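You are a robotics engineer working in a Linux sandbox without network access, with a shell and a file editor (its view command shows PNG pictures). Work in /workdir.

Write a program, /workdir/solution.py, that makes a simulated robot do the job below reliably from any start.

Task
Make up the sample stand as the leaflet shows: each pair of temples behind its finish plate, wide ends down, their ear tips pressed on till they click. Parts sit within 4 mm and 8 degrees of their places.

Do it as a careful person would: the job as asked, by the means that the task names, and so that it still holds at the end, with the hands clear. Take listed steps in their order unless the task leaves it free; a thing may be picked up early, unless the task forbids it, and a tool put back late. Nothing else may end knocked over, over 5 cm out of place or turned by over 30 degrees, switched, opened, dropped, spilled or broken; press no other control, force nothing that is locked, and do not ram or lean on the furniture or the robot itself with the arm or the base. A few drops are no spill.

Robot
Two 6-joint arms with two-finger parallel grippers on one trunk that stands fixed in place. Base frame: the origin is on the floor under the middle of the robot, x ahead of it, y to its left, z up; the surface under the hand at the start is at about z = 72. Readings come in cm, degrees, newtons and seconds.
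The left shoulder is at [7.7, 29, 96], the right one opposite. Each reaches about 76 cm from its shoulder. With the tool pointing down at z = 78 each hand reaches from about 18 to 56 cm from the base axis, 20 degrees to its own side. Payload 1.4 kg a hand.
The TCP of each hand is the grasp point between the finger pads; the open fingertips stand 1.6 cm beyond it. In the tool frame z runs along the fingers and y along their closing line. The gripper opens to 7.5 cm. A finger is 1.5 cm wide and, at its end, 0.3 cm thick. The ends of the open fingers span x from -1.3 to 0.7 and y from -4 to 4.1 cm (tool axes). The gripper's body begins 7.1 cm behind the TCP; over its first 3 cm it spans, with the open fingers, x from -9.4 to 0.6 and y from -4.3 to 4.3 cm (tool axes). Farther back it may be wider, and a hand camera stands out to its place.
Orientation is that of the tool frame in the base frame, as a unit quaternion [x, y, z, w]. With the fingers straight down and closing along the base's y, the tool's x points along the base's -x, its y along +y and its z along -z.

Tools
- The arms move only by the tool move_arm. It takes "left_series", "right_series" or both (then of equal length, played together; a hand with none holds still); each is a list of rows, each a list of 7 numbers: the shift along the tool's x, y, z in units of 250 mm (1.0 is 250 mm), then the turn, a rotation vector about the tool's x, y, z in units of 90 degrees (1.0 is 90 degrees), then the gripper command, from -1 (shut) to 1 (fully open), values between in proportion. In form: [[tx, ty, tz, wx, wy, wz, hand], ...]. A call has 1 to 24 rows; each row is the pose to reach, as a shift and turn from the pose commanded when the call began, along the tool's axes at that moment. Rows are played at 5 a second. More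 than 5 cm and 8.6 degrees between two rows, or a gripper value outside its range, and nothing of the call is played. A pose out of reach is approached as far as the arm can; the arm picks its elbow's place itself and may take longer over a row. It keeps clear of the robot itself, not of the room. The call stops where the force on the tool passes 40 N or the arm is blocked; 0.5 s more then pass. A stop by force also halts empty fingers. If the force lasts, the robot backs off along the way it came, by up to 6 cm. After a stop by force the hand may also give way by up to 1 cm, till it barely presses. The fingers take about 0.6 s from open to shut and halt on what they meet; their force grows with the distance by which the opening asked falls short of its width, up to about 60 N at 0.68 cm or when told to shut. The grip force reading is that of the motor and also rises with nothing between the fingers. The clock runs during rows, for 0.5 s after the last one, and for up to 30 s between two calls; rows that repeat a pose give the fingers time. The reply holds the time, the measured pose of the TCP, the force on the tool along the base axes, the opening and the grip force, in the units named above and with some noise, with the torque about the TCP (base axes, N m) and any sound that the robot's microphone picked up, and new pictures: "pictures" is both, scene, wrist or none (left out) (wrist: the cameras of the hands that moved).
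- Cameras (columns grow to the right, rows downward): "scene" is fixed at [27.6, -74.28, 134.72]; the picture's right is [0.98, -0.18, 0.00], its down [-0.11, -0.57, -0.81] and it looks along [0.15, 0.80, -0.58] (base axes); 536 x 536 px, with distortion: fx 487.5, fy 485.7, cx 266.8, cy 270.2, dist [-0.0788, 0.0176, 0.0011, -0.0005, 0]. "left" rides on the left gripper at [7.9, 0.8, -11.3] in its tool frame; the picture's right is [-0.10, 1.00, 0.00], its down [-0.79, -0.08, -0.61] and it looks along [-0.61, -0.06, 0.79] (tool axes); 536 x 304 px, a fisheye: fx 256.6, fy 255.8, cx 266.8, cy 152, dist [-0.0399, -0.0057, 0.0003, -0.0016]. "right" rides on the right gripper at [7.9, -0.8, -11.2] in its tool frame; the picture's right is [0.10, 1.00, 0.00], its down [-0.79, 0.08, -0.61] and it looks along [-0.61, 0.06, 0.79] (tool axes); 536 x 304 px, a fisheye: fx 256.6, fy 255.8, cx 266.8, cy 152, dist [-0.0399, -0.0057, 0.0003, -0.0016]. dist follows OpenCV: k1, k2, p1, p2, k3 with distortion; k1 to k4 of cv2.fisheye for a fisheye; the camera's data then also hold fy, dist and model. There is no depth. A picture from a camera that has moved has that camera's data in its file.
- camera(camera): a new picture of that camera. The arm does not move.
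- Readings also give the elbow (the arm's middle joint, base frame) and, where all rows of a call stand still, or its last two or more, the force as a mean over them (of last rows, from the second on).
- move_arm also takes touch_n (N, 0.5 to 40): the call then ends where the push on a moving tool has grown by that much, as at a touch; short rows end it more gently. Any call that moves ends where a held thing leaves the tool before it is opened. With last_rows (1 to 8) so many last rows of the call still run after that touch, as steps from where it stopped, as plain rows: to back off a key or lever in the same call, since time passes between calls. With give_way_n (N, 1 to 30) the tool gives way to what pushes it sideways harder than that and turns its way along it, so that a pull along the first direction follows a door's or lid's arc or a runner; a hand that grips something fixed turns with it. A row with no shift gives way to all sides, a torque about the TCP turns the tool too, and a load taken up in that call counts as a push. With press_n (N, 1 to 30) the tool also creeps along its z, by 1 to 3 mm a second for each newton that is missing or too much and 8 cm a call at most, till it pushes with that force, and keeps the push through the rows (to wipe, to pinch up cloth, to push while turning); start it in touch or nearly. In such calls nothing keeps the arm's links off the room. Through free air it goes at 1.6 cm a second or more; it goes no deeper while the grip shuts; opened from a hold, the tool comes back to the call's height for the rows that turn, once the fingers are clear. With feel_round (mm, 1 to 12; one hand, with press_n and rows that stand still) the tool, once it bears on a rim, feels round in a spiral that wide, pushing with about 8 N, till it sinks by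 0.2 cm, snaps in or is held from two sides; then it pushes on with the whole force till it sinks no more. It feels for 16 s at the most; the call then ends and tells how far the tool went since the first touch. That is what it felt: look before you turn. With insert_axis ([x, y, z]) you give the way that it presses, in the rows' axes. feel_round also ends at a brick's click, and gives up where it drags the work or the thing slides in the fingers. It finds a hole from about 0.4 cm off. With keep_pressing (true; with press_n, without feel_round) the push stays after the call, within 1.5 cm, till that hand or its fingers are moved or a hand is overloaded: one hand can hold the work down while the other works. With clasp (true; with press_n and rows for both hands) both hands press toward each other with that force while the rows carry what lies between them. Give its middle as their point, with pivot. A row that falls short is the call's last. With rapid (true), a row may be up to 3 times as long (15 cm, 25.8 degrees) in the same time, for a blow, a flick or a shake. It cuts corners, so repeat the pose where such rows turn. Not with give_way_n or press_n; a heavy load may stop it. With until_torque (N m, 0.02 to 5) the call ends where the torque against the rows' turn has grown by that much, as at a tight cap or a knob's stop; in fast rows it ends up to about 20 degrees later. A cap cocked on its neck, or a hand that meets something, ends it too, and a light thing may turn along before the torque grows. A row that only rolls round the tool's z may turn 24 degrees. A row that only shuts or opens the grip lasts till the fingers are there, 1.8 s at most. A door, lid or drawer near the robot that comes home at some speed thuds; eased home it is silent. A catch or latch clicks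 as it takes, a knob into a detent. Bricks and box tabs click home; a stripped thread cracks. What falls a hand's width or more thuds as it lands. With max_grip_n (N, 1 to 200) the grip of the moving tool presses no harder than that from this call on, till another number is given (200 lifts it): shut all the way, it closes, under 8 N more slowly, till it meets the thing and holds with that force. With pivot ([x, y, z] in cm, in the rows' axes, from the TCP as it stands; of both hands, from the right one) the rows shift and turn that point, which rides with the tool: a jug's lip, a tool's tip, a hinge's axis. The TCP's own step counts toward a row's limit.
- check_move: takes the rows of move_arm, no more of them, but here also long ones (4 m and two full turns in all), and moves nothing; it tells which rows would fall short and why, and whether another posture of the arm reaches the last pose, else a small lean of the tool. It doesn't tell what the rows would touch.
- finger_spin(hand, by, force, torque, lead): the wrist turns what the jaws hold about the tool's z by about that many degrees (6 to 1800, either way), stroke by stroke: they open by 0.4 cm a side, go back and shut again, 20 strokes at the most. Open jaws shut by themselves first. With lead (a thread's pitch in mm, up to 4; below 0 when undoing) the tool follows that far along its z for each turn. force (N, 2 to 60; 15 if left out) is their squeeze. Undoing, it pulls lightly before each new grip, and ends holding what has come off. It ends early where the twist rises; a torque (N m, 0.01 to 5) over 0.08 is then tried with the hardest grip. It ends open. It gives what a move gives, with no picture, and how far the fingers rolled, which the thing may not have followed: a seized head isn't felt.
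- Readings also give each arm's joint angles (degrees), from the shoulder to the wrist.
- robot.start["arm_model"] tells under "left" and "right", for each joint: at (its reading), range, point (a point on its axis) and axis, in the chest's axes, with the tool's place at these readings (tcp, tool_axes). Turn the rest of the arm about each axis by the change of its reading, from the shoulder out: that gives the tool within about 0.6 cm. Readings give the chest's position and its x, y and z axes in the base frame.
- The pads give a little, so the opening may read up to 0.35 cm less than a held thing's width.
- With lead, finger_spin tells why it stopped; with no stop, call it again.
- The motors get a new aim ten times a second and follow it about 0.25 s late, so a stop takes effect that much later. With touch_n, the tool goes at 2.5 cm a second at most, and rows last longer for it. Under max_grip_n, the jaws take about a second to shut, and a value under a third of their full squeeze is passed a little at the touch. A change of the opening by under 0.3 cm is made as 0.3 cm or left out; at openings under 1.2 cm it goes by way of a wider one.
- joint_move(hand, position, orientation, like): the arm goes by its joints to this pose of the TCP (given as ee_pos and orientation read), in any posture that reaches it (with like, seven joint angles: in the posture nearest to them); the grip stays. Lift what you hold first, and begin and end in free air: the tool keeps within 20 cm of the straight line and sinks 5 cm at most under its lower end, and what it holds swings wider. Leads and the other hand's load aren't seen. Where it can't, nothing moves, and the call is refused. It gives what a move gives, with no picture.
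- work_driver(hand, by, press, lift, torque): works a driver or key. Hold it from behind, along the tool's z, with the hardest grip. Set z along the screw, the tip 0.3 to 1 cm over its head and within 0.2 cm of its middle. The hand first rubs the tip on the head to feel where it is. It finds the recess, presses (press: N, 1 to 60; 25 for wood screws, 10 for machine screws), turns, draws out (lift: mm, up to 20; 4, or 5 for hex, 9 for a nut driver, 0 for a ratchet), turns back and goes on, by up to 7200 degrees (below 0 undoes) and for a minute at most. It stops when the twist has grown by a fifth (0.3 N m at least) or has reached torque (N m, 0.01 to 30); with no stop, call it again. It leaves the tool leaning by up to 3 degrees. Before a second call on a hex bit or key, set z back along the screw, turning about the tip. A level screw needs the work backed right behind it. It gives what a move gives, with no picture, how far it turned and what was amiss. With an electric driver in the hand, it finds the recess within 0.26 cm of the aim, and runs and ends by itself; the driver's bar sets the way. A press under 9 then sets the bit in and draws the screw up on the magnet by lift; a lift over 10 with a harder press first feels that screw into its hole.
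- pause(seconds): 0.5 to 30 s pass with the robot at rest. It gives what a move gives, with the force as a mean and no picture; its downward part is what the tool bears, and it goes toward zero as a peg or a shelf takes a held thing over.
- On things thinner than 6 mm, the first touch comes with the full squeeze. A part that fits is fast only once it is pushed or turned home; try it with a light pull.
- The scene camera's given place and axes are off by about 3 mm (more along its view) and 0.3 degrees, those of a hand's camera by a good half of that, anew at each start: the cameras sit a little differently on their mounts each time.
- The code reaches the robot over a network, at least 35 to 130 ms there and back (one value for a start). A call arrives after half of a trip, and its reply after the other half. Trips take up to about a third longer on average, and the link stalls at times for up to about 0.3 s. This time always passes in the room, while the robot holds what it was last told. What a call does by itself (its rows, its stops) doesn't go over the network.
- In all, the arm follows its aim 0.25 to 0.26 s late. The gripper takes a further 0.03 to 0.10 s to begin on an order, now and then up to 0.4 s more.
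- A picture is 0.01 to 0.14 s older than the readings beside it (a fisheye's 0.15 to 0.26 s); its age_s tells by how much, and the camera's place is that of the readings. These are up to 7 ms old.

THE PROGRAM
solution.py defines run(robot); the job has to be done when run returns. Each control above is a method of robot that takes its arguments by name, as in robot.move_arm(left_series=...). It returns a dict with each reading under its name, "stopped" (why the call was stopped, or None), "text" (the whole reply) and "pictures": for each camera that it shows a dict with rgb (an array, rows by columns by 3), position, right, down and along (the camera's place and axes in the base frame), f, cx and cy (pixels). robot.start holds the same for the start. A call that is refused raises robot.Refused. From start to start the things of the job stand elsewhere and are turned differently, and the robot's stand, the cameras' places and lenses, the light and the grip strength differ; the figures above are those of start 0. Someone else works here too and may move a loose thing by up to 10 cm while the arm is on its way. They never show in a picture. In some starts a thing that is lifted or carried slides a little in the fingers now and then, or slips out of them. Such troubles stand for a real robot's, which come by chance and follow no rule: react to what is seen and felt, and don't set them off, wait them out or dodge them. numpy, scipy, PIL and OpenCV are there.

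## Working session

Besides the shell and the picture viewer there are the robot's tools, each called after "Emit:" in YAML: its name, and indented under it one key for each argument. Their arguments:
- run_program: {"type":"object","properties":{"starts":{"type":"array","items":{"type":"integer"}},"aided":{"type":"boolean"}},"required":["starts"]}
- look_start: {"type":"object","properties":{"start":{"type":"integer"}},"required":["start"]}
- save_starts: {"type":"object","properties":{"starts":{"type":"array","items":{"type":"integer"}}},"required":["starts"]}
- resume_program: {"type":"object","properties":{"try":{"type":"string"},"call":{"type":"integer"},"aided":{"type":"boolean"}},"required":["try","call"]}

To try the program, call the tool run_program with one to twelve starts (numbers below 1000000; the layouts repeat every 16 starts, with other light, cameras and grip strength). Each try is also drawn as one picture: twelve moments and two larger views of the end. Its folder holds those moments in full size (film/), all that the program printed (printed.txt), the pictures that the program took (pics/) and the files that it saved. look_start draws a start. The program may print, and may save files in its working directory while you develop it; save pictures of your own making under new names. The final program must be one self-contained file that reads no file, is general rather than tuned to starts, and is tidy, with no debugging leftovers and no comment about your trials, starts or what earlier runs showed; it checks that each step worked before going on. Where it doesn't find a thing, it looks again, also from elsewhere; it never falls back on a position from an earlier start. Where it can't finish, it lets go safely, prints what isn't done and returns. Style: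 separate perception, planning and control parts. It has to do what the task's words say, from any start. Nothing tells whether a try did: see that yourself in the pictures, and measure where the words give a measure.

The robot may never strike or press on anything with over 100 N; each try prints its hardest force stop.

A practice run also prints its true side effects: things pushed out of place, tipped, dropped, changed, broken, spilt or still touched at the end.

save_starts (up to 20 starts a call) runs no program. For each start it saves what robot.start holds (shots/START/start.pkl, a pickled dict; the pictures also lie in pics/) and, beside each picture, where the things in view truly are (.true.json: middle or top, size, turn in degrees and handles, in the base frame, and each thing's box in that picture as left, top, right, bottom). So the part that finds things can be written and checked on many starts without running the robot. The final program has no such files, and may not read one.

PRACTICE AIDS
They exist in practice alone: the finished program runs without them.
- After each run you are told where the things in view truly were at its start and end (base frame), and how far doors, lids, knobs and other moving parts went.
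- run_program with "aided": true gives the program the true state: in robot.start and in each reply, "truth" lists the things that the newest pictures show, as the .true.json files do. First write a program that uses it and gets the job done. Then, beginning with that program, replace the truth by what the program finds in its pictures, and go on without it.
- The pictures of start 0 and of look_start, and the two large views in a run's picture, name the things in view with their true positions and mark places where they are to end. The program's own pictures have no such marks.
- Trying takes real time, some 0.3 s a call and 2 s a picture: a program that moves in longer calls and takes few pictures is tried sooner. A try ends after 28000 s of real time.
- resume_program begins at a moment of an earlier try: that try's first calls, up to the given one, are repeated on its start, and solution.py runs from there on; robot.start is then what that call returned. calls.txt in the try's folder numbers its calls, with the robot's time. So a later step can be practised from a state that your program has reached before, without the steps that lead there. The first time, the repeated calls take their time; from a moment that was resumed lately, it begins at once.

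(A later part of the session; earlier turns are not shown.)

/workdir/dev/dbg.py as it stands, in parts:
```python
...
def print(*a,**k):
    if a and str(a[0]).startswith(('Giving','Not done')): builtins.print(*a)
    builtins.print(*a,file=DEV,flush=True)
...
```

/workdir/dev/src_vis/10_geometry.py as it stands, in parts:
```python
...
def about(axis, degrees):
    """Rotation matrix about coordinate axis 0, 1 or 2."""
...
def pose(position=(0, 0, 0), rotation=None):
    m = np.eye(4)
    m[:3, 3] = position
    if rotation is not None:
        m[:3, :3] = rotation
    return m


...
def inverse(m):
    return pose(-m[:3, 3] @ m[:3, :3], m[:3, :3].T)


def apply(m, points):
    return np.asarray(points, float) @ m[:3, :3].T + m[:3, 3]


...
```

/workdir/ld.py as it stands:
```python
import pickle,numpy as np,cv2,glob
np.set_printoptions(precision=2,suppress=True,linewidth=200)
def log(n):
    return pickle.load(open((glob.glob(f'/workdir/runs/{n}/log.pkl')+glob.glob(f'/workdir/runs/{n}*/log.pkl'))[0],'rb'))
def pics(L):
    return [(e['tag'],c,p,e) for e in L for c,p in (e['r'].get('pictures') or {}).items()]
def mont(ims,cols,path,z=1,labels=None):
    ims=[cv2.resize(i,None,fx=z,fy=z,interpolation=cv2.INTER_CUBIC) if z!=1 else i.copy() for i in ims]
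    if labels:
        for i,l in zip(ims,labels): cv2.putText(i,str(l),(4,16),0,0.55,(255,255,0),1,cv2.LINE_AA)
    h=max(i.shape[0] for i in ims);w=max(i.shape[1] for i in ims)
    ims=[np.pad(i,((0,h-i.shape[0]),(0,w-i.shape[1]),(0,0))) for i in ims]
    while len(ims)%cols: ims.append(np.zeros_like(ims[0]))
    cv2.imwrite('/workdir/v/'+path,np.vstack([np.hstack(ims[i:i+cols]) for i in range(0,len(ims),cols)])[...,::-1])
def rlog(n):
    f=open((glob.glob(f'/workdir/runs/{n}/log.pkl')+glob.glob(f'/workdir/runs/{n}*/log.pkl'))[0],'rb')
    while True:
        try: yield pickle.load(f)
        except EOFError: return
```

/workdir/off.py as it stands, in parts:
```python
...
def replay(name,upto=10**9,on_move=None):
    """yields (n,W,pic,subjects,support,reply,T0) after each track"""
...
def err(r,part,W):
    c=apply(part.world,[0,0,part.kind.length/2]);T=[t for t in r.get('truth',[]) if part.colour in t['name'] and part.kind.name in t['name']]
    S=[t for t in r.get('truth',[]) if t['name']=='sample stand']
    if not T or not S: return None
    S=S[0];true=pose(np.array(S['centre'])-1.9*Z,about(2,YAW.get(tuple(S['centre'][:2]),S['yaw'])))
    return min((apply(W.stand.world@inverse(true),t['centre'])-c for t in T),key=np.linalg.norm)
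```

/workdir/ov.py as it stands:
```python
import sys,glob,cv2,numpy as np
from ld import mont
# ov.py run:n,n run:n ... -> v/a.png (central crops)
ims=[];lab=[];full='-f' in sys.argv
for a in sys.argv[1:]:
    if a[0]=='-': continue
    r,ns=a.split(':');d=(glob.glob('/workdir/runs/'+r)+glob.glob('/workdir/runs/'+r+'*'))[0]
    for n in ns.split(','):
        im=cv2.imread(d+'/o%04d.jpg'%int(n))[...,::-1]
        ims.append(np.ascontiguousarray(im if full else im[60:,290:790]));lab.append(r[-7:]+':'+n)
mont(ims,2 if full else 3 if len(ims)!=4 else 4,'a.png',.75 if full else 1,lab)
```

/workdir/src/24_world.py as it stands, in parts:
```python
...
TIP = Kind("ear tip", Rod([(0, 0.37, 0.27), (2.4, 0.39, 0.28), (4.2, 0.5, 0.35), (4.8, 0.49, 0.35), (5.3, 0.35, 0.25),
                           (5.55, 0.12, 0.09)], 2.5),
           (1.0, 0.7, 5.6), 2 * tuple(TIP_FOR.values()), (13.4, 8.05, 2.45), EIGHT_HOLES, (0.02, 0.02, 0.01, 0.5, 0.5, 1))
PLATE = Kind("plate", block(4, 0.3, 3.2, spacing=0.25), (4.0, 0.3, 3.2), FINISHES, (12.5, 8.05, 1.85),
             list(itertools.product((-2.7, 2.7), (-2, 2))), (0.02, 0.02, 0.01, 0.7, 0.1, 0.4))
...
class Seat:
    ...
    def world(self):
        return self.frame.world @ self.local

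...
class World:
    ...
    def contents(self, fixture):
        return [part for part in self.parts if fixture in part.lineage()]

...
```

```bash
cd /workdir; sed -n 1,22p runs/032_start80/dev.txt | cut -c1-170; grep -E "^  (19[0-9]|20[0-9]) [lr]" runs/032_start80/dev.txt | cut -c1-170; python ov.py 032_start80:199,200
```

```text
[4 4s] locate left stand True [ 52.22   1.52 -89.72]
[4 4s] locate left temple rack True [ 45.24  27.4  -71.73]
[4 4s] locate left ear tip rack True [ 34.91 -24.02 -60.59]
[4 4s] locate left plate rack False 
[4 4s] locate left leaflet False 
[7 20s] locate right stand True [ 53.3    1.8  -86.82]
[7 20s] locate right temple rack False 
[7 20s] locate right ear tip rack False 
[7 20s] locate right plate rack True [ 58.12 -25.57 -86.08]
[7 20s] locate right leaflet True [ 66.95  -3.81 -87.18]
  9 l sta 58,54/415 tem 76,67/161 ear 49,37/105 pla 48,35/159 | mv [ 1.4 -0.8  0.9]  
[9 30s] inspected temple rack [ 44.51  27.67 -68.51] nickel copper black gold gold black copper nickel
  11 r sta 54,45/243 tem 44,41/179 ear 68,64/144 pla 58,51/67 | mv [ 1.9 -0.6 -4.8]  
[11 33s] inspected ear tip rack [ 37.8  -23.99 -56.49] green blue brown green red brown blue red
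  13 r sta 58,56/424 pla 73,66/129 | mv [-2.5 -2.2 -2.5]  
[13 37s] inspected plate rack [ 59.23 -24.63 -84.06] nickel gold black copper
  15 l sta 59,56/378 ear 54,52/165 pla 54,54/39 | mv [-1.4  2.6 -2.1]  
  18 r sta 61,57/384 tem 52,43/185 pla 56,52/53 | mv [-1.2  0.9 -1.7]  
[18 50s] plates reachable True -85
[18 50s] PICK nickel temple left hand, yaw 90, pitch 36, depth 4.2
  21 l sta 58,55/287 tem 77,57/73 | mv [-1.1 -2.4 -1.3] 47/33 47/33 95/33 T-e [ 0.7 -1.1  0. ] tilt 2(1) z 73.2
  24 l sta 59,56/275 tem 77,58/75 | mv [0.4 0.1 0.2] 57/33 57/33 95/33 T-e [ 0.8 -1.3  0. ] tilt 2(2) z 73.2
  193 r sta 58,56/391 tem 49,44/124 ear 51,51/29 pla 51,46/145 | mv [ 1.3 -3.9  2.2] 76/24 T-e [-0.1 -0.7 -0.5] tilt 2(1) z 77.2
  193 l sta 62,71/75 pla 54,49/55 | mv [ 0.9  2.4 -0.3] 74/34 T-e [ 2.6 -3.2  0.6] tilt 2(2) z 77.2
  196 r sta 58,55/377 tem 52,44/113 ear 56,56/31 pla 52,47/145 | mv [-0.1 -0.   0. ] 71/24 T-e [ 2.4 -2.4 -0.3] tilt 0(1) z 76.2
  196 l sta 54,63/106 pla 59,52/92 | mv [-0.6  0.6 -0.4] 72/34 T-e [ 3.  -2.9  0.5] tilt 0(1) z 76.2
  200 r sta 58,55/370 tem 50,43/119 ear 54,54/31 pla 52,46/145 | mv [-0.1 -0.   0. ] 75/24 T-e [ 3.4 -3.4 -0.2] tilt 1(1) z 76.3
  200 l sta 56,65/101 pla 57,51/71 | mv [-0.3 -0.2 -0.6] 73/34 T-e [ 3.1 -3.2  0.4] tilt 1(1) z 76.3
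  205 r sta 59,56/341 tem 51,44/120 ear 57,57/30 pla 52,46/145 | mv [-0.1 -0.   0.1] 68/23 T-e [ 3.7 -3.2  1.4] tilt 1(1) z 75.8
  205 l sta 50,55/136 pla 56,52/88 | mv [-0.6  0.2  0.8] 67/33 T-e [ 3.8 -3.3  0.8] tilt 1(1) z 75.8
  209 r sta 58,55/369 tem 52,43/108 ear 53,53/30 pla 52,44/145 | mv [-0.1 -0.   0. ] 68/23 T-e [ 3.1 -3.2  0.2] tilt 0(1) z 76.1
  209 l sta 53,62/105 pla 58,52/90 | mv [1.  0.5 0.8] 67/34 T-e [ 3.4 -4.  -0.8] tilt 0(1) z 76.1[ WARN:0@0.010] global loadsave.cpp:275 findDecoder imread_('/workdir/runs/032_start80/o0199.jpg'): can't open/read file: check file path/integrity
Traceback (most recent call last):
  File "/workdir/ov.py", line 9, in <module>
    im=cv2.imread(d+'/o%04d.jpg'%int(n))[...,::-1]
       ~~~~~~~~~~~~~~~~~~~~~~~~~~~~~~~~~^^^^^^^^^^
TypeError: 'NoneType' object is not subscriptable
```

View /workdir/v/a.png

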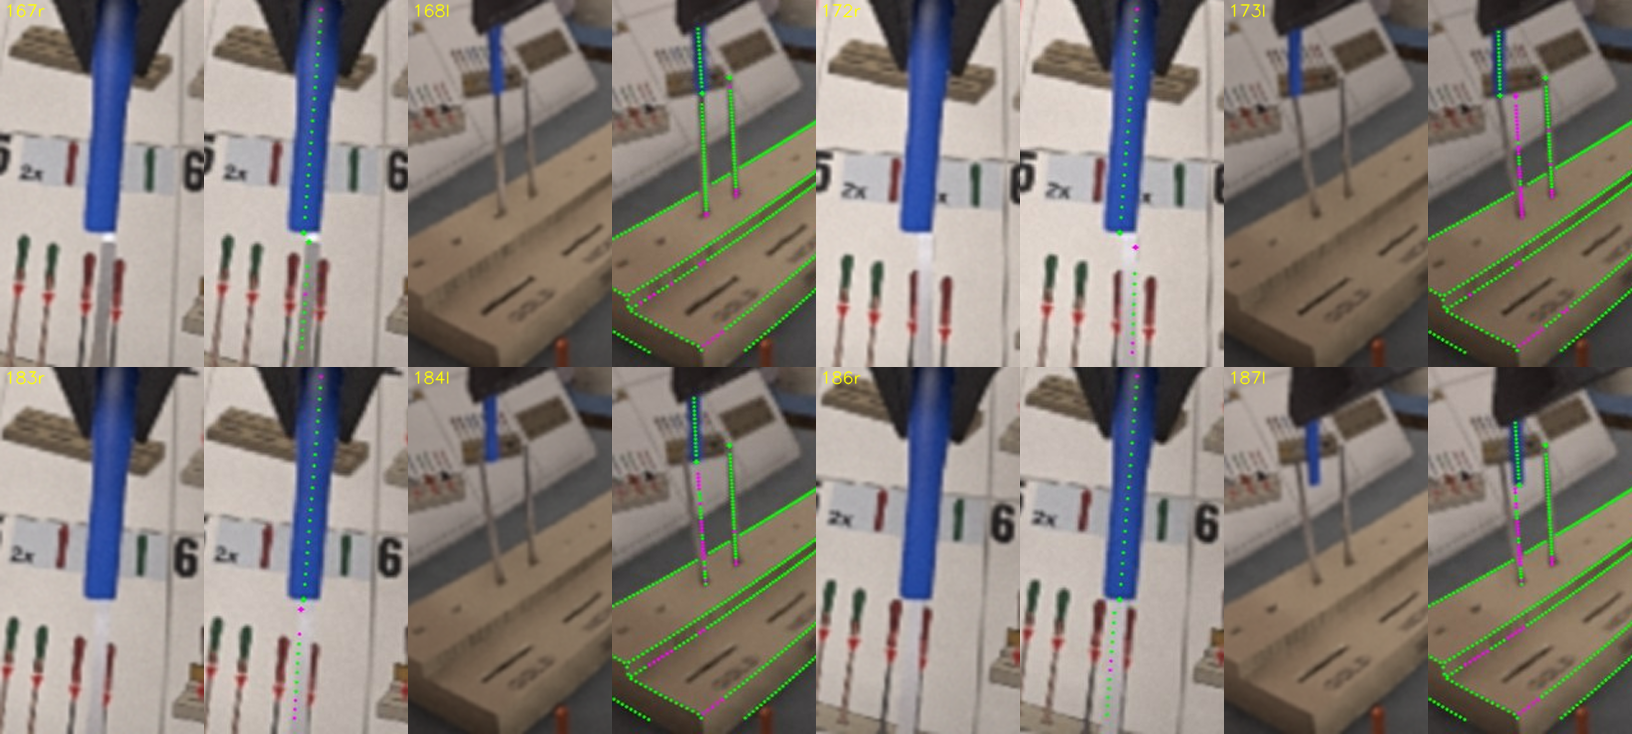

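```bash
cd /workdir; cat ov.py t44.py | head -60; ls runs/032_start80/o02*.jpg | head -5; python - <<'E'
import pickle
from ld import *
E
grep -n "o0*20" /dev/null; python ov.py 032_start80:200 -f
```

```text
import sys,glob,cv2,numpy as np
from ld import mont
# ov.py run:n,n run:n ... -> v/a.png (central crops)
ims=[];lab=[];full='-f' in sys.argv
for a in sys.argv[1:]:
    if a[0]=='-': continue
    r,ns=a.split(':');d=(glob.glob('/workdir/runs/'+r)+glob.glob('/workdir/runs/'+r+'*'))[0]
    for n in ns.split(','):
        im=cv2.imread(d+'/o%04d.jpg'%int(n))[...,::-1]
        ims.append(np.ascontiguousarray(im if full else im[60:,290:790]));lab.append(r[-7:]+':'+n)
mont(ims,2 if full else 3 if len(ims)!=4 else 4,'a.png',.75 if full else 1,lab)
"""crop of overlay jpg + raw around a point: t44.py run:n,n (centre crop by camera)"""
from ld import *
import sys,glob
ims=[];lab=[]
for a in sys.argv[1:]:
    r,ns=a.split(':');ns=[int(x) for x in ns.split(',')];n=-1;d=glob.glob('/workdir/runs/'+r+'*')[0]
    for e in rlog(r):
        if e['call']=='event': continue
        n+=1
        if n in ns:
            for c,p in e['r']['pictures'].items():
                raw=cv2.resize(np.array(p['rgb'])[::-1,::-1][160:304,225:305],None,fx=3,fy=3,interpolation=cv2.INTER_CUBIC)
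                o=cv2.resize(cv2.imread(d+'/o%04d.jpg'%n)[320:608,450:610,::-1],None,fx=1.5,fy=1.5,interpolation=cv2.INTER_CUBIC)
                ims.append(np.ascontiguousarray(np.hstack([raw,o])));lab.append('%d%s'%(n,c[0]))
        if n>=max(ns): break
mont(ims,4,'a.png',.85,lab)
runs/032_start80/o0200.jpg
runs/032_start80/o0205.jpg
runs/032_start80/o0209.jpg
runs/032_start80/o0212.jpg
runs/032_start80/o0217.jpg
```

```bash
cd /workdir; cat ld.py; ls runs/032_start80/o01[89]*.jpg; cat > t50.py <<'E'
"""t50.py run:n,n -> raw pictures with overlays, full"""
from ld import *
import sys,glob
ims=[];lab=[]
for a in sys.argv[1:]:
    r,ns=a.split(':');ns=[int(x) for x in ns.split(',')];n=-1;d=glob.glob('/workdir/runs/'+r+'*')[0]
    for e in rlog(r):
        if e['call']=='event': continue
        n+=1
        if n in ns:
            for c,p in e['r'].get('pictures',{}).items():
                raw=np.array(p['rgb'])
                if c!='scene': raw=raw[::-1,::-1]
                ims.append(cv2.resize(np.ascontiguousarray(raw),None,fx=2,fy=2,interpolation=cv2.INTER_CUBIC));lab.append('%d%s'%(n,c[0]))
        if n>=max(ns): break
mont(ims,2,'a.png',.75 if len(ims)>1 else 1,lab)
E
python t50.py 032_start80:199,200; cp v/a.png v/b.png; python ov.py 032_start80:200 -f
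```

```text
import pickle,numpy as np,cv2,glob
np.set_printoptions(precision=2,suppress=True,linewidth=200)
def log(n):
    return pickle.load(open((glob.glob(f'/workdir/runs/{n}/log.pkl')+glob.glob(f'/workdir/runs/{n}*/log.pkl'))[0],'rb'))
def pics(L):
    return [(e['tag'],c,p,e) for e in L for c,p in (e['r'].get('pictures') or {}).items()]
def mont(ims,cols,path,z=1,labels=None):
    ims=[cv2.resize(i,None,fx=z,fy=z,interpolation=cv2.INTER_CUBIC) if z!=1 else i.copy() for i in ims]
    if labels:
        for i,l in zip(ims,labels): cv2.putText(i,str(l),(4,16),0,0.55,(255,255,0),1,cv2.LINE_AA)
    h=max(i.shape[0] for i in ims);w=max(i.shape[1] for i in ims)
    ims=[np.pad(i,((0,h-i.shape[0]),(0,w-i.shape[1]),(0,0))) for i in ims]
    while len(ims)%cols: ims.append(np.zeros_like(ims[0]))
    cv2.imwrite('/workdir/v/'+path,np.vstack([np.hstack(ims[i:i+cols]) for i in range(0,len(ims),cols)])[...,::-1])
def rlog(n):
    f=open((glob.glob(f'/workdir/runs/{n}/log.pkl')+glob.glob(f'/workdir/runs/{n}*/log.pkl'))[0],'rb')
    while True:
        try: yield pickle.load(f)
        except EOFError: return
runs/032_start80/o0182.jpg
runs/032_start80/o0185.jpg
runs/032_start80/o0193.jpg
runs/032_start80/o0196.jpg
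```

View /workdir/v/b.png

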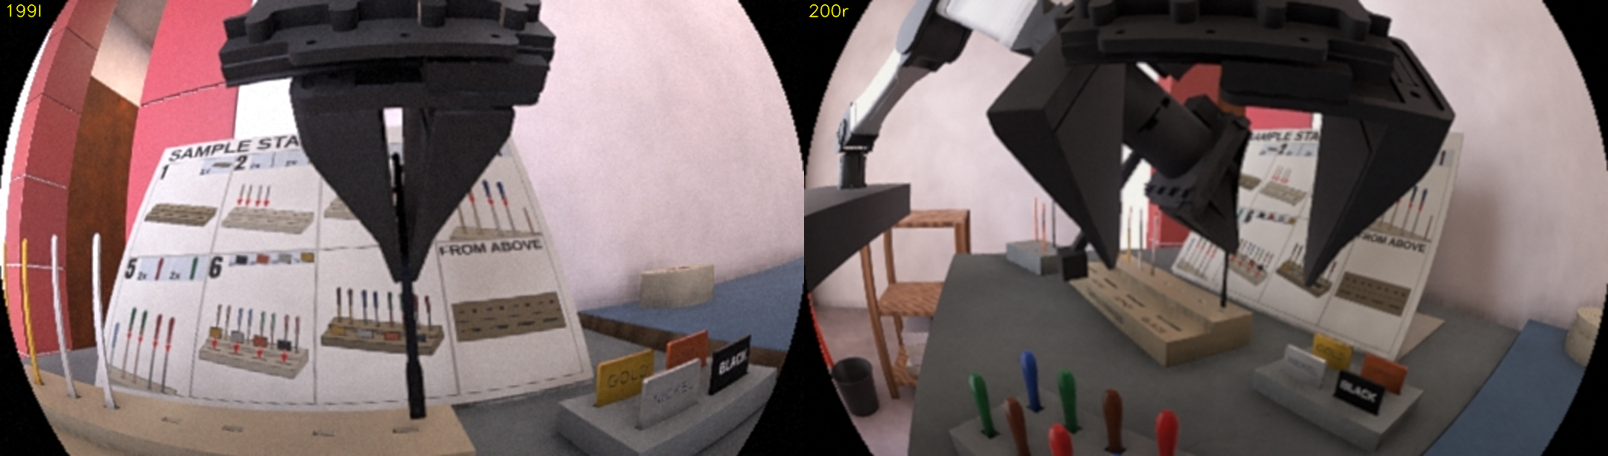

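View /workdir/v/a.png

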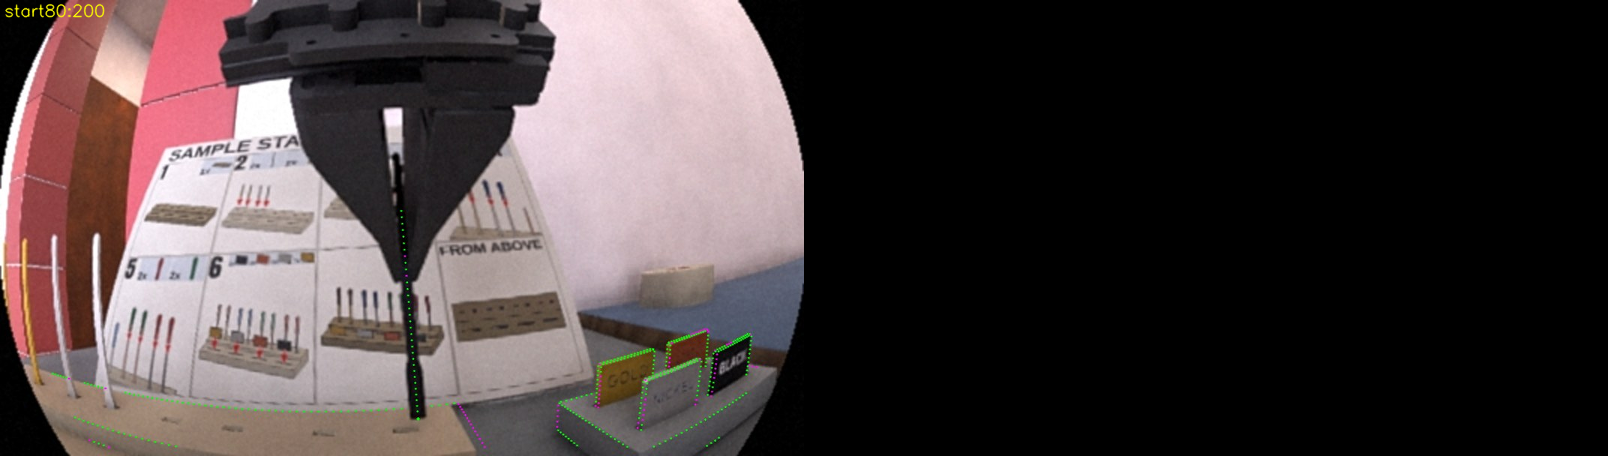

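```bash
cd /workdir; cat t37.py; echo ------; cat t41.py; echo -----; cat t42.py; cat src/22_belief.py
```

```text
"""dump per-track records of a run: t37.py RUN -> dev/rec_RUN.pkl"""
from off import *
name=sys.argv[1];out=[]
for n,W,pic,subj,r,last,T0 in replay(name):
    if not subj or not isinstance(subj[0],Part) or not isinstance(r,dict): continue
    p=subj[0];held=p.seat is None;own=held and p.parent.side==pic.name
    rec=dict(n=n,cam=pic.name,kind=p.kind.name,colour=p.colour,held=held,own=own,sup=(r[p].mean,r[p].count) if p in r else None,e=err(last,p,W),R=W.stand.world[:3,:3],
             eye=apply(inverse(p.world),W.cameras[pic.name].world[:3,3]),grey=pic.grey,lean=turn_of(inverse(W.stand.world)@p.world),pos=apply(inverse(W.stand.world),p.world[:3,3]))
    cols=[]
    for s in subj[:3]:
        k=s.kind
        pts=np.array([(x,-.15*np.sign(rec['eye'][1]),z) for x in(-1.7,-.6,.6,1.7) for z in (.3,1,2.9)]) if k is PLATE else np.outer(np.linspace(.4,k.length-.8,12),Z)
        pts=apply(s.world,pts);pts=pts[W.in_sight(pic,pts,.1,[s])]
        if len(pts): cols.append((s.kind.name,s.colour,W.colours_at(pic,pts),pic.rgb_at(W.pixels(pic,pts)[:,None])[:,0],np.linalg.norm(s.world[:3,3]-W.cameras[pic.name].world[:3,3]),r[s].mean if s in r else -1))
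    rec['cols']=cols;rec['local']=p.local
    if held and p.kind is TIP and len(subj)>1:
        t=min(subj[1:],key=lambda t:np.linalg.norm((t.world-p.world)[:2,3]))
        rec.update(tsup=(r[t].mean,r[t].count) if t in r else None,te=err(last,t,W),tlean=turn_of(t.local),tx=t.local[0,3],teye=apply(inverse(t.seat.world),W.cameras[pic.name].world[:3,3]))
    out.append(rec)
pickle.dump(out,open('dev/rec_%s.pkl'%name,'wb'))
------
"""summary of rec files: t41.py dir"""
from off import *
import collections
for D in sys.argv[1:]:
    T=collections.defaultdict(list);P=collections.defaultdict(list)
    for f in sorted(glob.glob(D+'/rec_027*')):
        if f[-6:-4] not in '64 70 77 78 72 68 67 75': continue
        for r in pickle.load(open(f,'rb')):
            if r['held'] and not r['own'] and abs(r['pos'][1])<4:
                if r.get('te') is not None and r['pos'][2]>12.4 and np.abs(r['te']).max()<1: T[r['colour']].append(np.r_[(10*r['te']@r['R'])[:2],(r['tsup'] or [0])[0]])
                if r['e'] is not None and np.abs(r['e']).max()<1: P[r['kind'][:3]+' '+r['colour']].append(np.r_[10*r['e']@r['R'],(r['sup'] or [0])[0]])
    print(D)
    for k,v in sorted(T.items()): v=np.array(v);print('  under %-6s n%3d rms %s >1.6: %.2f sup %.2f'%(k,len(v),np.sqrt((v[:,:2]**2).mean(0)),(np.abs(v[:,:2]).max(1)>1.6).mean(),v[:,2].mean()))
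    for k,v in sorted(P.items()): v=np.array(v);print('  %-12s n%3d mean %s rms %s sup %.2f'%(k,len(v),v[:,:3].mean(0).round(1),np.sqrt((v[:,:3]**2).mean(0)).round(1),v[:,3].mean()))
-----
from off import *
for f in sorted(glob.glob(sys.argv[1]+'/rec_027*')):
    out=[]
    for r in pickle.load(open(f,'rb')):
        if r['held'] and not r['own'] and abs(r['pos'][1])<4 and r['e'] is not None and .22<np.abs(r['e']).max()<1:
            if out and out[-1][0]==r['colour']+r['kind'][:3] and r['n']-out[-1][2]<25: out[-1][2]=r['n'];out[-1][3].append(10*r['e']@r['R'])
            else: out.append([r['colour']+r['kind'][:3],r['n'],r['n'],[10*r['e']@r['R']]])
    print(f[-6:-4],' | '.join('%s %d-%d %s'%(a,b,c,np.mean(d,0).round(1)) for a,b,c,d in out))
# ======================================================================================
# Perception: where things are, and how sure that is
# ======================================================================================

def twists_at(place):
    """For a shift along and a turn about each axis of a pose: the shift of the base origin and the turn (radians)."""
    axes = place[:3, :3].T
    spins = np.radians(axes)
    return np.block([[axes, np.zeros((3, 3))], [np.cross(place[:3, 3], spins), spins]])


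class Frame:
    """A pose relative to a parent, with six numbers in the belief for its error."""

    def __init__(self, belief, local, parent=None, shape=None, colour=None):
        self.local, self.parent, self.shape, self.colour = local, parent, shape, colour
        self.index = slice(6 * len(belief.frames), 6 * len(belief.frames) + 6)
        belief.frames.append(self)
        belief.covariance = np.pad(belief.covariance, (0, 6))

    @property
    def world(self):
        return self.local if self.parent is None else self.parent.world @ self.local

    def correct(self, error):
        self.local = self.local @ pose(error[:3], turn(error[3:]))

    def twists(self):
        return twists_at(self.world)

    def lineage(self):
        return [self] + (self.parent.lineage() if self.parent else [])


class ToolFrame(Frame):
    """A hand's true pose: its reading, corrected by an offset at each joint."""

    def __init__(self, belief, side, base):
        super().__init__(belief, np.eye(4), base)
        self.side, self.offsets, self.joints, self.opening = side, np.zeros(6), np.zeros(6), 7.5

    def correct(self, error):
        self.offsets = self.offsets + error
        self.local = forward(self.side, self.joints + self.offsets)

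    def twists(self):
        _, points, axes = chain(self.side, self.joints + self.offsets)
        spins = np.radians(axes)
        return np.hstack([np.cross(apply(self.parent.world, points), spins), spins])


class Support:
    """How well a picture bears out a frame's edges, from 0 to 1."""

    def __init__(self, view, votes):
        self.count, self.mean = len(votes), votes.mean()
        groups = [votes[view["lengthwise"] == way] for way in (True, False)]
        self.weakest = min([group.mean() for group in groups if len(group) >= 20], default=self.mean)


class Belief:
    """All frames and the covariance of their errors, improved by fitting edges in pictures."""

    def __init__(self):
        self.frames = []
        self.covariance = np.zeros((0, 0))
        self.random = np.random.default_rng(0)

    def doubt(self, frame, spread):
        self.covariance[frame.index, frame.index] += np.diag(np.square(spread))

    def doubt_about(self, frame, place, spread):
        """Allows for shifts along and turns about the axes of another pose."""
        model = np.linalg.solve(twists_at(frame.world).T, twists_at(place).T) * spread
        self.covariance[frame.index, frame.index] += model @ model.T

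    def forget(self, frame, spread):
        self.covariance[frame.index, :] = self.covariance[:, frame.index] = 0
        self.doubt(frame, spread)

    def correct(self, error):
        for frame in self.frames:
            frame.correct(error[frame.index])

    def snapshot(self):
        return self.covariance.copy(), [dict(vars(frame)) for frame in self.frames]

    def restore(self, snapshot):
        self.covariance = snapshot[0].copy()
        for frame, state in zip(self.frames, snapshot[1]):
            vars(frame).update(state)

    def relative_twists(self, frame, reference):
        """How every error moves a frame against another one."""
        twists = np.zeros((len(self.covariance), 6))
        for sign, start in ((1, frame), (-1, reference)):
            for link in start.lineage() if start else []:
                twists[link.index] += sign * link.twists()
        return twists

    def sensitivity(self, frame, reference, points, directions):
        """How every error moves points of a frame along directions, against the reference."""
        return np.hstack([directions, np.cross(points, directions)]) @ self.relative_twists(frame, reference).T

    def observe(self, model, gaps, noise):
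        """Takes in plain measurements: model @ error = gaps."""
        shared = self.covariance @ model.T
        gain = shared @ np.linalg.inv(model @ shared + np.diag(np.broadcast_to(noise, len(gaps)) ** 2))
        self.covariance -= gain @ shared.T
        self.correct(gain @ gaps)

    def reparent(self, frame, parent):
        """Keeps a frame where it is, but has it ride on another one from now on."""
        change = np.eye(len(self.covariance))
        change[frame.index] = np.linalg.solve(frame.twists().T, self.relative_twists(frame, parent).T)
        self.covariance = change @ self.covariance @ change.T
        frame.local, frame.parent = inverse(parent.world) @ frame.world, parent

    def visible_edges(self, picture, camera, frame, screens):
        """A frame's edges in view: their pixels, normals, half widths, kinds and sensitivities."""
        eye, world = camera.world, frame.world
        edges = frame.shape.edges(apply(inverse(world), eye[:3, 3]))
        points = apply(world, edges["point"])
        shown = picture.inside(picture.project(apply(inverse(eye), points)), 5)
        for owner, place, solids, margin in screens:
            if shown.any() and not (owner is frame and isinstance(frame.shape, Rod)):
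                local = apply(inverse(place), np.vstack([eye[:3, 3], points[shown]]))
                near = -0.02 if owner in (frame, frame.parent) else margin
                shown[shown] = ~np.any([solid.hides(local[0], local[1:], near) for solid in solids], 0)
        edges, points = edges[shown], points[shown]
        nudged = picture.project(apply(inverse(eye), points + 0.01 * np.vstack([np.zeros(3), np.eye(3)])[:, None]))
        pixels, slopes = nudged[0], np.moveaxis(nudged[1:] - nudged[0], 0, 2) / 0.01
        along, outward = (np.einsum("nij,nj->ni", slopes, edges[key] @ world[:3, :3].T) for key in ("along", "outward"))
        normals = unit(along[:, ::-1] * (1, -1))
        across = (normals * outward).sum(1)
        normals *= np.where(across < 0, -1, 1)[:, None]
        half = edges["half"] * np.where(edges["kind"] == END, np.linalg.norm(along, axis=1), np.abs(across))
        model = self.sensitivity(frame, camera, points, np.einsum("ni,nij->nj", normals, slopes))
        density = np.clip(np.linalg.norm(along, axis=1) * 0.3 / 4, 0.02, 1)
        noise = np.where(edges["kind"] == END, 0.45, 0.9 / np.sqrt(density))
        return dict(pixels=pixels, normals=normals, half=half, kind=edges["kind"], model=model, noise=noise,
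                    lengthwise=np.abs(edges["along"][:, 0]) > 0.7)

    def match(self, picture, camera, frames, screens, widest):
        """One round of edge search. Gives the error found, what it takes off the covariance, and the support."""
        views = [(frame, self.visible_edges(picture, camera, frame, screens)) for frame in frames]
        views = [(frame, view) for frame, view in views if len(view["kind"]) >= 4]
        if not views:
            return 0 * self.covariance[0], 0, {}
        values, vectors = np.linalg.eigh(self.covariance)
        root = vectors * np.sqrt(np.maximum(values, 0))
        found = []
        for frame, view in views:
            reach = np.clip(2 + 3.5 * np.linalg.norm(view["model"] @ root, axis=1), 2.5, widest)
            found.append(edge_candidates(picture, view["pixels"], view["normals"], view["half"], view["kind"],
                                         frame.colour, reach))
        model, noise = (np.concatenate([view[key] for _, view in views]) for key in ("model", "noise"))
        shifts, worth = (np.vstack(column) for column in zip(*found))
        model = model @ root
        values, vectors = np.linalg.eigh(model.T @ model)
        basis = vectors[:, values > min(0.02, values[-1] / 2)][:, -24:]
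        model, root = model @ basis, root @ basis
        z, weight, support = best_shift(model, shifts, worth, noise, self.random)
        identity = np.eye(len(z))
        gained = root @ (identity - np.linalg.inv(identity + (model.T * weight) @ model)) @ root.T
        parts = np.split(support, np.cumsum([len(view["kind"]) for _, view in views])[:-1])
        return root @ z, gained, {frame: Support(view, part) for (frame, view), part in zip(views, parts)}
```

```bash
cd /workdir; cat src/20_vision.py
```

```text
# ======================================================================================
# Perception: pictures, shapes and their edges
# ======================================================================================

CAMERA_MOUNT = {"left": pose((7.90, 0.77, -11.24), turn((-28.46, -31.38, 91.79))),
                "right": pose((7.90, -0.77, -11.22), turn((-30.58, -27.73, 81.12)))}
OPPONENTS = np.array([[1 / 3, 1, 0], [1 / 3, -1, -1], [1 / 3, 0, 1]], np.float32)


class Picture:
    """A picture with its lens. Colours are given as logarithms: brightness, redness and blueness."""

    def __init__(self, name, data):
        self.name = name
        self.rgb = np.asarray(data["rgb"])
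        u, _, v = np.linalg.svd(np.column_stack([data["right"], data["down"], data["along"]]))
        self.stated_pose = pose(data["position"], u @ v)
        self.focal = np.array([data["f"], data["fy"]])
        self.centre = np.array([data["cx"], data["cy"]])
        self.distortion = np.array(data["dist"])
        self.fisheye = data["model"] == "fisheye"
        self.smooth = cv2.GaussianBlur(self.rgb.astype(np.float32), (0, 0), 0.55)
        self.grey = np.array([4.6, 0, 0])

    def project(self, points):
        """Pixels of points given in the camera's frame."""
        k = self.distortion
        if self.fisheye:
            radius = np.hypot(points[..., 0], points[..., 1]) + 1e-9
            angle = np.minimum(np.arctan2(radius, points[..., 2]), 1.4)
            plane = points[..., :2] * (angle * np.polyval([*k[::-1], 1], angle ** 2) / radius)[..., None]
        else:
            x, y = np.moveaxis(np.clip(points[..., :2] / np.maximum(points[..., 2:], 1e-3), -2, 2), -1, 0)
            r2 = x * x + y * y
            gain = 1 + r2 * (k[0] + r2 * (k[1] + r2 * k[4]))
            plane = np.stack([x * gain + 2 * k[2] * x * y + k[3] * (r2 + 2 * x * x),
                              y * gain + 2 * k[3] * x * y + k[2] * (r2 + 2 * y * y)], -1)
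        return plane * self.focal + self.centre

    def inside(self, pixels, margin=3):
        size = np.array(self.rgb.shape[1::-1])
        within = ((pixels >= margin) & (pixels <= size - 1 - margin)).all(-1)
        if self.fisheye:
            within &= np.linalg.norm(pixels - self.centre, axis=-1) < 1.01 * self.focal[0] - margin
        return within

    def rgb_at(self, pixels):
        flat = np.ascontiguousarray(pixels, np.float32).reshape(len(pixels), -1, 2)
        values = cv2.remap(self.smooth, flat, None, cv2.INTER_LINEAR, borderMode=cv2.BORDER_REPLICATE)
        return values.reshape(*pixels.shape[:-1], 3)

    def colours_of(self, rgb):
        """Colours relative to the table's grey."""
        colours = np.log(rgb + 18) @ OPPONENTS
        colours[..., 0] = np.log(rgb @ OPPONENTS[:, 0] + 18)
        return colours - self.grey.astype(np.float32)

    def at(self, pixels):
        return self.colours_of(self.rgb_at(pixels))


CREASE, OUTLINE, SHAFT, END = range(4)
EDGE = np.dtype([("point", float, 3), ("along", float, 3), ("outward", float, 3), ("half", float), ("kind", int)])


def edges_of(point, along, outward, half, kind):
    edges = np.zeros(len(point), EDGE)
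    edges["point"], edges["along"], edges["outward"] = point, along, outward
    edges["half"], edges["kind"] = half, kind
    return edges


class Solid:
    """A convex piece, for hiding and for clearance."""

    def __init__(self, points):
        hull = ConvexHull(points)
        self.points = hull.points[hull.vertices]
        self.planes = np.unique(hull.equations.round(5), axis=0)
        self.filling = np.array([(a + b) / 2 for a, b in itertools.combinations_with_replacement(self.points, 2)])

    def distance(self, points):
        """Never more than the true distance; below zero inside."""
        return (points @ self.planes[:, :3].T + self.planes[:, 3]).max(-1)

    def hides(self, eye, points, margin):
        start = self.planes[:, :3] @ eye + self.planes[:, 3] - margin
        slope = (points - eye) @ self.planes[:, :3].T
        crossing = -start / np.where(np.abs(slope) < 1e-9, 1e-9, slope)
        enters = np.where(slope < 0, crossing, 0).max(1)
        leaves = np.where(slope >= 0, crossing, 1).min(1)
        return np.maximum(enters, 0) < np.minimum(leaves, 1)


class Prism:
    """A y-z outline (counter-clockwise) drawn along x. Its pieces are the corners of each convex part."""

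    def __init__(self, outline, length, pieces=None, spacing=0.35, padding=0):
        ring = np.array([(0, y, z) for y, z in outline], float)
        normals = unit(np.cross(np.roll(ring, -1, 0) - ring, X))
        half = X * length / 2
        self.solids = [Solid(np.vstack([ring[piece] - half, ring[piece] + half])) for piece in pieces or [slice(None)]]
        lines, surface = [], []
        for i, (a, b) in enumerate(zip(ring, np.roll(ring, -1, 0))):
            lines += [(a - half, a + half, normals[i - 1], normals[i]),
                      (a - half, b - half, -X, normals[i]), (a + half, b + half, X, normals[i])]
            rows, columns = (2 + int(span / (2.5 * spacing)) for span in (np.linalg.norm(b - a), length))
            if normals[i, 2] > -0.5:
                surface += [np.linspace(p - half, p + half, columns) for p in np.linspace(a, b, rows)]
        self.spheres = np.pad(np.vstack(surface), ((0, 0), (0, 1)), constant_values=padding)
        rows = []
        for a, b, first, second in lines:
            count = max(1, int(np.linalg.norm(b - a) / spacing))
            rows += [(a + (b - a) * (k + 0.5) / count, unit(b - a), first, second) for k in range(count)]
        self.samples = np.array(rows)

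    def edges(self, eye):
        point, along, first, second = np.moveaxis(self.samples, 1, 0)
        sight = unit(eye - point)
        facing = np.column_stack([(sight * first).sum(1), (sight * second).sum(1)])
        kind = np.where(facing.min(1) > 0, CREASE, OUTLINE)
        return edges_of(point, along, first + second, 0, kind)[facing.max(1) > 0]


def block(length, depth, height, foot=0.0, spacing=0.35):
    back = depth / 2
    return Prism([(-back, foot), (back, foot), (back, height), (-back, height)], length, spacing=spacing)


class Rod:
    """A slim part along z, given by rows of height, half width and half thickness."""

    def __init__(self, sections, squareness):
        self.sections = np.array(sections, float)
        angle = np.radians(np.arange(0, 360, 15))
        ring = np.column_stack([np.cos(angle), np.sin(angle)])
        self.ring = np.sign(ring) * np.abs(ring) ** (2 / squareness)
        self.points = np.array([(a * x, b * y, z) for z, a, b in sections for x, y in self.ring])
        self.solids = [Solid(corners(self.points.min(0), self.points.max(0)))]
        z, half = self.sections.T[:2]
        heights = np.linspace(0.2, z[-1] - 0.3, int(z[-1] / 0.5))
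        self.spheres = np.column_stack([heights[:, None] * Z, np.interp(heights, z, half)])

    def edges(self, eye):
        z, a, b = self.sections.T
        heights = np.arange(0.3, z[-1] - 0.45, 0.25)
        across = unit(np.cross(Z, eye))
        radii = np.column_stack([np.interp(heights, z, a), np.interp(heights, z, b)])
        half = ((radii * across[:2]) @ self.ring.T).max(1)
        found = [edges_of(heights[:, None] * Z, Z, across, half, SHAFT)]
        for height, way, width in ((0, -Z, half[0]), (z[-1], Z, half[-1])):
            outward = unit(np.cross(np.cross(height * Z - eye, way), height * Z - eye))
            point = self.points[np.argmax(self.points @ outward)]
            found.append(edges_of([point - (point @ across) * across], across, outward, width, END))
        return np.concatenate(found)


class OpenFingers:
    """The outline of the fully open fingers, as their own camera sees it."""

    solids = []

    def __init__(self):
        inner = [(-0.55, 3.72, 1.6), (-5.3, 4.12, -3)]
        outer = [(0.6, 4.02, 1.6), (0.6, 4.2, 0.3), (0.6, 4.5, -0.9), (0.6, 5.31, -3)]
        found = []
        for side, (line, way) in itertools.product((1, -1), ((inner, -1), (outer, 1))):
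            line = np.array(line) * (1, side, 1)
            for a, b in zip(line, line[1:]):
                points = np.linspace(a, b, int(np.linalg.norm(b - a) / 0.25))[1:]
                found.append(edges_of(points, unit(b - a), way * side * Y, 0, OUTLINE))
        self.outline = np.concatenate(found)

    def edges(self, eye):
        return self.outline


# Shades of each colour: brightness, redness and blueness against the table's grey, then the spread of each.
# Metal also mirrors the stand, and pales in glare.
COLOURS = {
    "grey": [(0.3, 0, 0, 0.6, 0.07, 0.07)],
    "white": [(0.75, 0.02, 0, 0.22, 0.07, 0.07)],
    "tan": [(0.1, 0.14, -0.19, 0.6, 0.06, 0.08)],
    "gold": [(0.1, 0.23, -0.66, 0.5, 0.08, 0.2), (0.9, 0.02, -0.4, 0.2, 0.07, 0.17)],
    "nickel": [(0.35, 0.03, -0.01, 0.5, 0.05, 0.05), (0.3, 0.1, -0.12, 0.15, 0.03, 0.03)],
    "copper": [(-0.05, 0.54, -0.32, 0.5, 0.15, 0.12), (0.75, 0.3, -0.28, 0.2, 0.12, 0.1)],
    "black": [(-0.95, 0.03, 0.05, 0.33, 0.08, 0.08)],
    "brown": [(-0.45, 0.43, -0.2, 0.42, 0.14, 0.13)],
    "blue": [(-0.1, -0.36, 0.6, 0.5, 0.15, 0.16)],
    "green": [(-0.4, -0.68, -0.37, 0.45, 0.22, 0.13)],
    "red": [(-0.15, 1.08, -0.02, 0.45, 0.2, 0.1)],
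}


def likeness(colours, name):
    """From 0 to 1: how well colours fit the named one."""
    if name not in COLOURS:
        return np.ones(colours.shape[:-1])
    misfit = np.min([(((colours - shade[:3]) / shade[3:]) ** 2).sum(-1) for shade in COLOURS[name]], 0)
    return 1 / (1 + misfit ** 2 / 25)


PROFILE_STEP = 0.5
CANDIDATES = 4


def edge_candidates(picture, pixels, normals, half, kind, colour, reach):
    """Searches along each normal. Gives the shifts (pixels) of the likeliest edges and their worth."""
    pad = 14
    shifts = np.arange(-np.ceil(reach.max()) - pad, np.ceil(reach.max()) + pad + 0.1, PROFILE_STEP)
    tangents = normals[:, ::-1] * (1, -1)
    line = pixels[:, None] + shifts[:, None] * normals[:, None]

    def beside(distance):
        return picture.rgb_at(line + (distance * tangents)[:, None])

    def moved(values, distance):
        steps = np.round(np.broadcast_to(distance, len(values)) / PROFILE_STEP).astype(int)
        index = np.clip(np.arange(len(shifts)) + steps[:, None], 0, len(shifts) - 1)
        return values[np.arange(len(values))[:, None], index]

    smear = np.where(kind == END, 0.3 * half, 1.2)[:, None]
    rgb = (beside(-smear) + beside(0 * smear) + beside(smear)) / 3
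    profile = picture.colours_of(rgb)
    change = moved(profile, -1) - moved(profile, 1)
    strength = np.linalg.norm(change, axis=2)
    slope = np.linalg.norm((moved(rgb, -1) - moved(rgb, 1)) @ OPPONENTS, axis=2)  # logarithms would shift edges to the dark
    alike = likeness(profile, colour)
    if (kind >= SHAFT).any():
        width = np.maximum(half, 1.2)
        rising, falling = -moved(change, -width), moved(change, width)
        closed = (unit(rising) * unit(falling)).sum(2)
        flanks = np.stack([profile - picture.colours_of(beside(way * (half + 2.5)[:, None])) for way in (1, -1)])
        ridge = np.linalg.norm(flanks, axis=3).min(0)
        within, beyond = (sum(moved(ridge, way * d) for d in (1.5, 3, 4.5)) / 3 for way in (-1, 1))
        shaft = (kind == SHAFT)[:, None]
        ground = (moved(rgb, -half - 2) + moved(rgb, half + 2)) / 2
        cover = np.clip(np.tanh(0.85 * half), 0.45, 1)[:, None, None]  # blur mixes a thin shaft with its ground
        unmixed = likeness(picture.colours_of(np.maximum(ground + (rgb - ground) / cover, 0).astype(np.float32)), colour)
        trust = np.where(shaft, np.maximum(alike, unmixed) * np.clip(1.2 + closed, 0.2, 1),
                         moved(alike, -2.5) * np.clip(1.3 - 1.3 * beyond / (within + 1e-3), 0, 1))
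        strength, slope = (np.where(shaft, np.sqrt(moved(one, -width) * moved(one, width)), one) for one in (strength, slope))
    else:
        trust = np.maximum(moved(alike, -2), moved(alike, -1.5))
        if colour == "grey":
            differs = np.where(change[..., 0] > 0, 1, 0.5) * (0.3 + 0.7 * moved(alike, 2))
        else:
            differs = np.where(moved(alike, 2.5) <= trust, 1, 0.4)
        trust = trust * np.where((kind == OUTLINE)[:, None], differs, 0.7)
    before, after = moved(slope, -PROFILE_STEP), moved(slope, PROFILE_STEP)
    peak = (slope >= before) & (slope > after) & (np.abs(shifts) <= reach[:, None])
    worth = peak * trust * strength ** 2 / (strength ** 2 + 0.06 ** 2)
    exact = shifts + PROFILE_STEP * np.clip((before - after) / (2 * (before - 2 * slope + after) - 1e-9), -1, 1)
    best = np.argsort(-worth, axis=1)[:, :CANDIDATES]
    return np.take_along_axis(exact, best, 1), np.take_along_axis(worth, best, 1)


def best_shift(model, shifts, worth, noise, random):
    """Finds z, a priori standard normal, for which model @ z meets the most candidates.

    Gives z and the weight that each edge has in it.
    """
    def votes(z, blur):
        gaps = shifts - (z @ model.T)[..., None]
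        return worth * np.exp(-0.5 * (gaps / blur) ** 2)

    def score(z, blur):
        return (votes(z, blur).max(-1) / noise ** 2).sum(-1) - 0.5 * (z ** 2).sum(-1)

    size = model.shape[1]
    spread = np.sqrt((model ** 2).sum(1).mean())
    blurs = np.geomspace(max(0.3 * spread, 1.2), 0.6, 7)
    starts = np.zeros((1, size))
    if spread > 1:
        trials = 1.3 * random.standard_normal((int(min(1500, 150 * spread)), size))
        scores = np.concatenate([score(batch, blurs[0]) for batch in np.array_split(trials, 10)])
        starts = np.vstack([starts, trials[np.argsort(-scores)[:12]]])
    z = starts
    for blur in np.repeat(blurs, 2):
        vote = votes(z, blur)
        total = vote.sum(-1) + 1e-12
        weight = total / (total + 0.25) / noise ** 2 / max(1, blur) ** 2
        aim = (vote * shifts).sum(-1) / total
        normal = np.eye(size) + (model.T * weight[:, None]) @ model
        z = np.linalg.solve(normal, ((weight * aim) @ model)[..., None])[..., 0]
    best = np.argmax(score(z, 0.8))
    return z[best], weight[best], votes(z[best], 0.8).max(-1)
```

```bash
cd /workdir; cat off.py; cat > t51.py <<'E'
"""fixture errors relative to stand over time: t51.py RUN nmax"""
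from off import *
name=sys.argv[1]
S0=None
for n,W,pic,subj,r,last,T0 in replay(name):
    if S0 is None:
        S0=next(rlog(name))['r']['truth']
    if n>int(sys.argv[2]): break
    if not W.racks[PLATE].known: continue
    st=[t for t in S0 if t['name']=='sample stand'][0];TS=pose(np.array(st['centre'])-1.9*Z,about(2,st['yaw']))
    out=[]
    for k in (PLATE,TIP):
        e=[]
        for p in W.contents(W.racks[k]):
            c=apply(inverse(W.stand.world),apply(p.world,k.length/2*Z))
            T=[apply(inverse(TS),np.array(t['centre']))-c for t in S0 if k.name in t['name'] and p.colour in t['name']]
            if T and min(map(np.linalg.norm,T))<2: e.append(min(T,key=np.linalg.norm))
        out.append((10*np.mean(e,0)).round(1) if e else None)
    x=err(last,subj[0],W) if subj and isinstance(subj[0],Part) else None
    if n%int(sys.argv[3])==0 or n<30 or n>int(sys.argv[2])-20: print(n,pic.name,*out,None if x is None else (10*x@W.stand.world[:3,:3]).round(1))
E
python t51.py 032_start80 205 5
```

```text
"""offline replay of the filter events of a run"""
import os;os.environ['OMP_NUM_THREADS']='1';os.environ['OPENBLAS_NUM_THREADS']='1'
import glob,sys,pickle,time
from ld import *
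for _f in sorted(glob.glob('/workdir/src/*.py'))+['/workdir/dev/layouts.py']: exec(compile(open(_f).read(),_f,'exec'))
_s=open('/workdir/dev/dbg.py').read();exec(_s[_s.index('def overlay'):_s.index('REC=None')])
def replay(name,upto=10**9,on_move=None):
    """yields (n,W,pic,subjects,support,reply,T0) after each track"""
    W=World();F=W.belief.frames;pic=None;last=None;n=-1;arms={}
    class R: pass
    def dec(x):
        if x[0]=='F': return F[x[1]]
        if x[0]=='S':
            for s in W.seats:
                if s.frame is F[x[2]] and np.allclose(s.local[:2,3],x[3][:2]): return s
            return Seat(TIP,F[x[2]],x[3],x[4],x[5])
        return {'P':lambda:pic,'W':lambda:W,'B':lambda:W.belief,'L':lambda:[dec(y) for y in x[1]],'V':lambda:x[1]}[x[0]]()
    for e in rlog(name):
        if e['call']!='event':
            n+=1;last=e['r']
            if n>upto: return
            if n==0: R.start=last;arms={h:Arm(R,W,h) for h in SIDES}
            for h in SIDES:
                if h+'_series' in e['kw'] or e['kw'].get('hand')==h:
                    arms[h].take_in(last)
                    if on_move: on_move(n,h,W,e)
            continue
        for f,k in zip(W.fixtures,e['known']): f.known=k
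        a=[dec(x) for x in e['a']]
        if e['name']=='receive': pic=W.receive(a[1],last['pictures'][a[1]]);continue
        fn=getattr(globals()[e['cls']],e['name']) if e['cls'] else globals()[e['name']]
        T0=W.tools[pic.name].world if pic else None
        try: r=fn(*a,**e['k'])
        except Trouble as t: r=t
        if e['name']=='track': yield n,W,pic,(a[2] if len(a)>2 else []),r,last,T0
YAW={(53.5, 2.6): -84.98, (48.6, 8.2): -95.55, (52.0, -3.5): -102.88, (63.2, -2.8): -84.81, (48.1, 7.1): -47.25, (43.9, -3.6): -83.27, (50.3, 2.8): -81.79, (63.7, 2.1): -92.85}
def err(r,part,W):
    c=apply(part.world,[0,0,part.kind.length/2]);T=[t for t in r.get('truth',[]) if part.colour in t['name'] and part.kind.name in t['name']]
    S=[t for t in r.get('truth',[]) if t['name']=='sample stand']
    if not T or not S: return None
    S=S[0];true=pose(np.array(S['centre'])-1.9*Z,about(2,YAW.get(tuple(S['centre'][:2]),S['yaw'])))
    return min((apply(W.stand.world@inverse(true),t['centre'])-c for t in T),key=np.linalg.norm)
15 left [-0.2 -1.3  0. ] [-1.7 -0.7  0. ] None
18 right [-0.8 -1.1  0. ] [-1.8 -0.6  0. ] None
21 left [-0.8 -1.2  0. ] [-1.9 -0.6  0. ] [0.4 0.  0. ]
24 left [-0.8 -1.2  0. ] [-1.9 -0.7  0. ] [ 0.4 -0.2  0. ]
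26 left [-0.8 -1.2  0. ] [-1.9 -0.6  0. ] [0.6 0.2 0. ]
29 left [-0.8 -1.2  0. ] [-1.9 -0.6  0. ] [-0.1  1.6 -0.2]
60 left [-1.7 -1.1  0. ] [-2.6 -0.6  0. ] [ 0.4 -1.   0. ]
65 left [-1.7 -1.1  0. ] [-2.6 -0.7  0. ] [ 0.4 -0.7  0.1]
75 right [-1.6 -0.8  0. ] [-2.1 -0.4  0. ] [ 1.2 -2.  -1.5]
75 right [-1.5 -0.8  0. ] [-2.1 -0.4  0. ] [ 1.3 -2.1 -1.1]
100 right [-1.2 -0.6  0. ] [-1.7 -0.2  0. ] [-3.2 -0.8  3.5]
100 right [-1.2 -0.6  0. ] [-1.7 -0.2  0. ] [-3.2 -0.8  3.5]
140 left [-2.7 -1.2  0. ] [-3.5 -0.8  0. ] [ 0.3 -0.8  0. ]
150 right [-2.3 -0.9  0. ] [-3.  -0.5  0. ] [-0.5 -0.2 -0.5]
150 right [-2.2 -0.8  0. ] [-2.8 -0.4  0. ] [-0.3 -0.3 -0.5]
170 left [-2.4 -1.8  0. ] [-3.4 -1.4  0. ] [-0.2  1.7  0. ]
175 left [-2.6 -1.8  0. ] [-3.3 -1.4  0. ] [-0.2  1.   0. ]
185 left [-2.6 -1.9  0. ] [-3.6 -1.4  0. ] [0.2 1.2 0.7]
193 right [ 1.4 -2.1  0. ] [ 0.3 -1.   0. ] [-0.  -0.9 -0.7]
193 right [ 1.8 -2.3  0. ] [ 0.6 -1.1  0. ] [ 0.2 -0.9 -0.7]
196 right [ 1.9 -2.3  0.1] [ 0.8 -1.1  0. ] [ 0.5 -0.8 -1.6]
196 right [ 1.9 -2.4  0.1] [ 0.9 -1.   0. ] [ 0.6 -0.8 -1.6]
200 right [ 1.8 -2.4  0.1] [ 0.8 -1.   0. ] [ 0.4 -0.7 -2.2]
200 right [ 1.8 -2.4  0.1] [ 0.8 -0.9  0. ] [ 0.4 -0.7 -2.2]
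205 right [ 1.8 -2.4  0.1] [ 0.8 -0.8  0. ] [ 0.6 -0.4 -1.3]
205 right [ 1.8 -2.4  0.1] [ 0.8 -0.8  0. ] [ 0.7 -0.4 -1.4]
```

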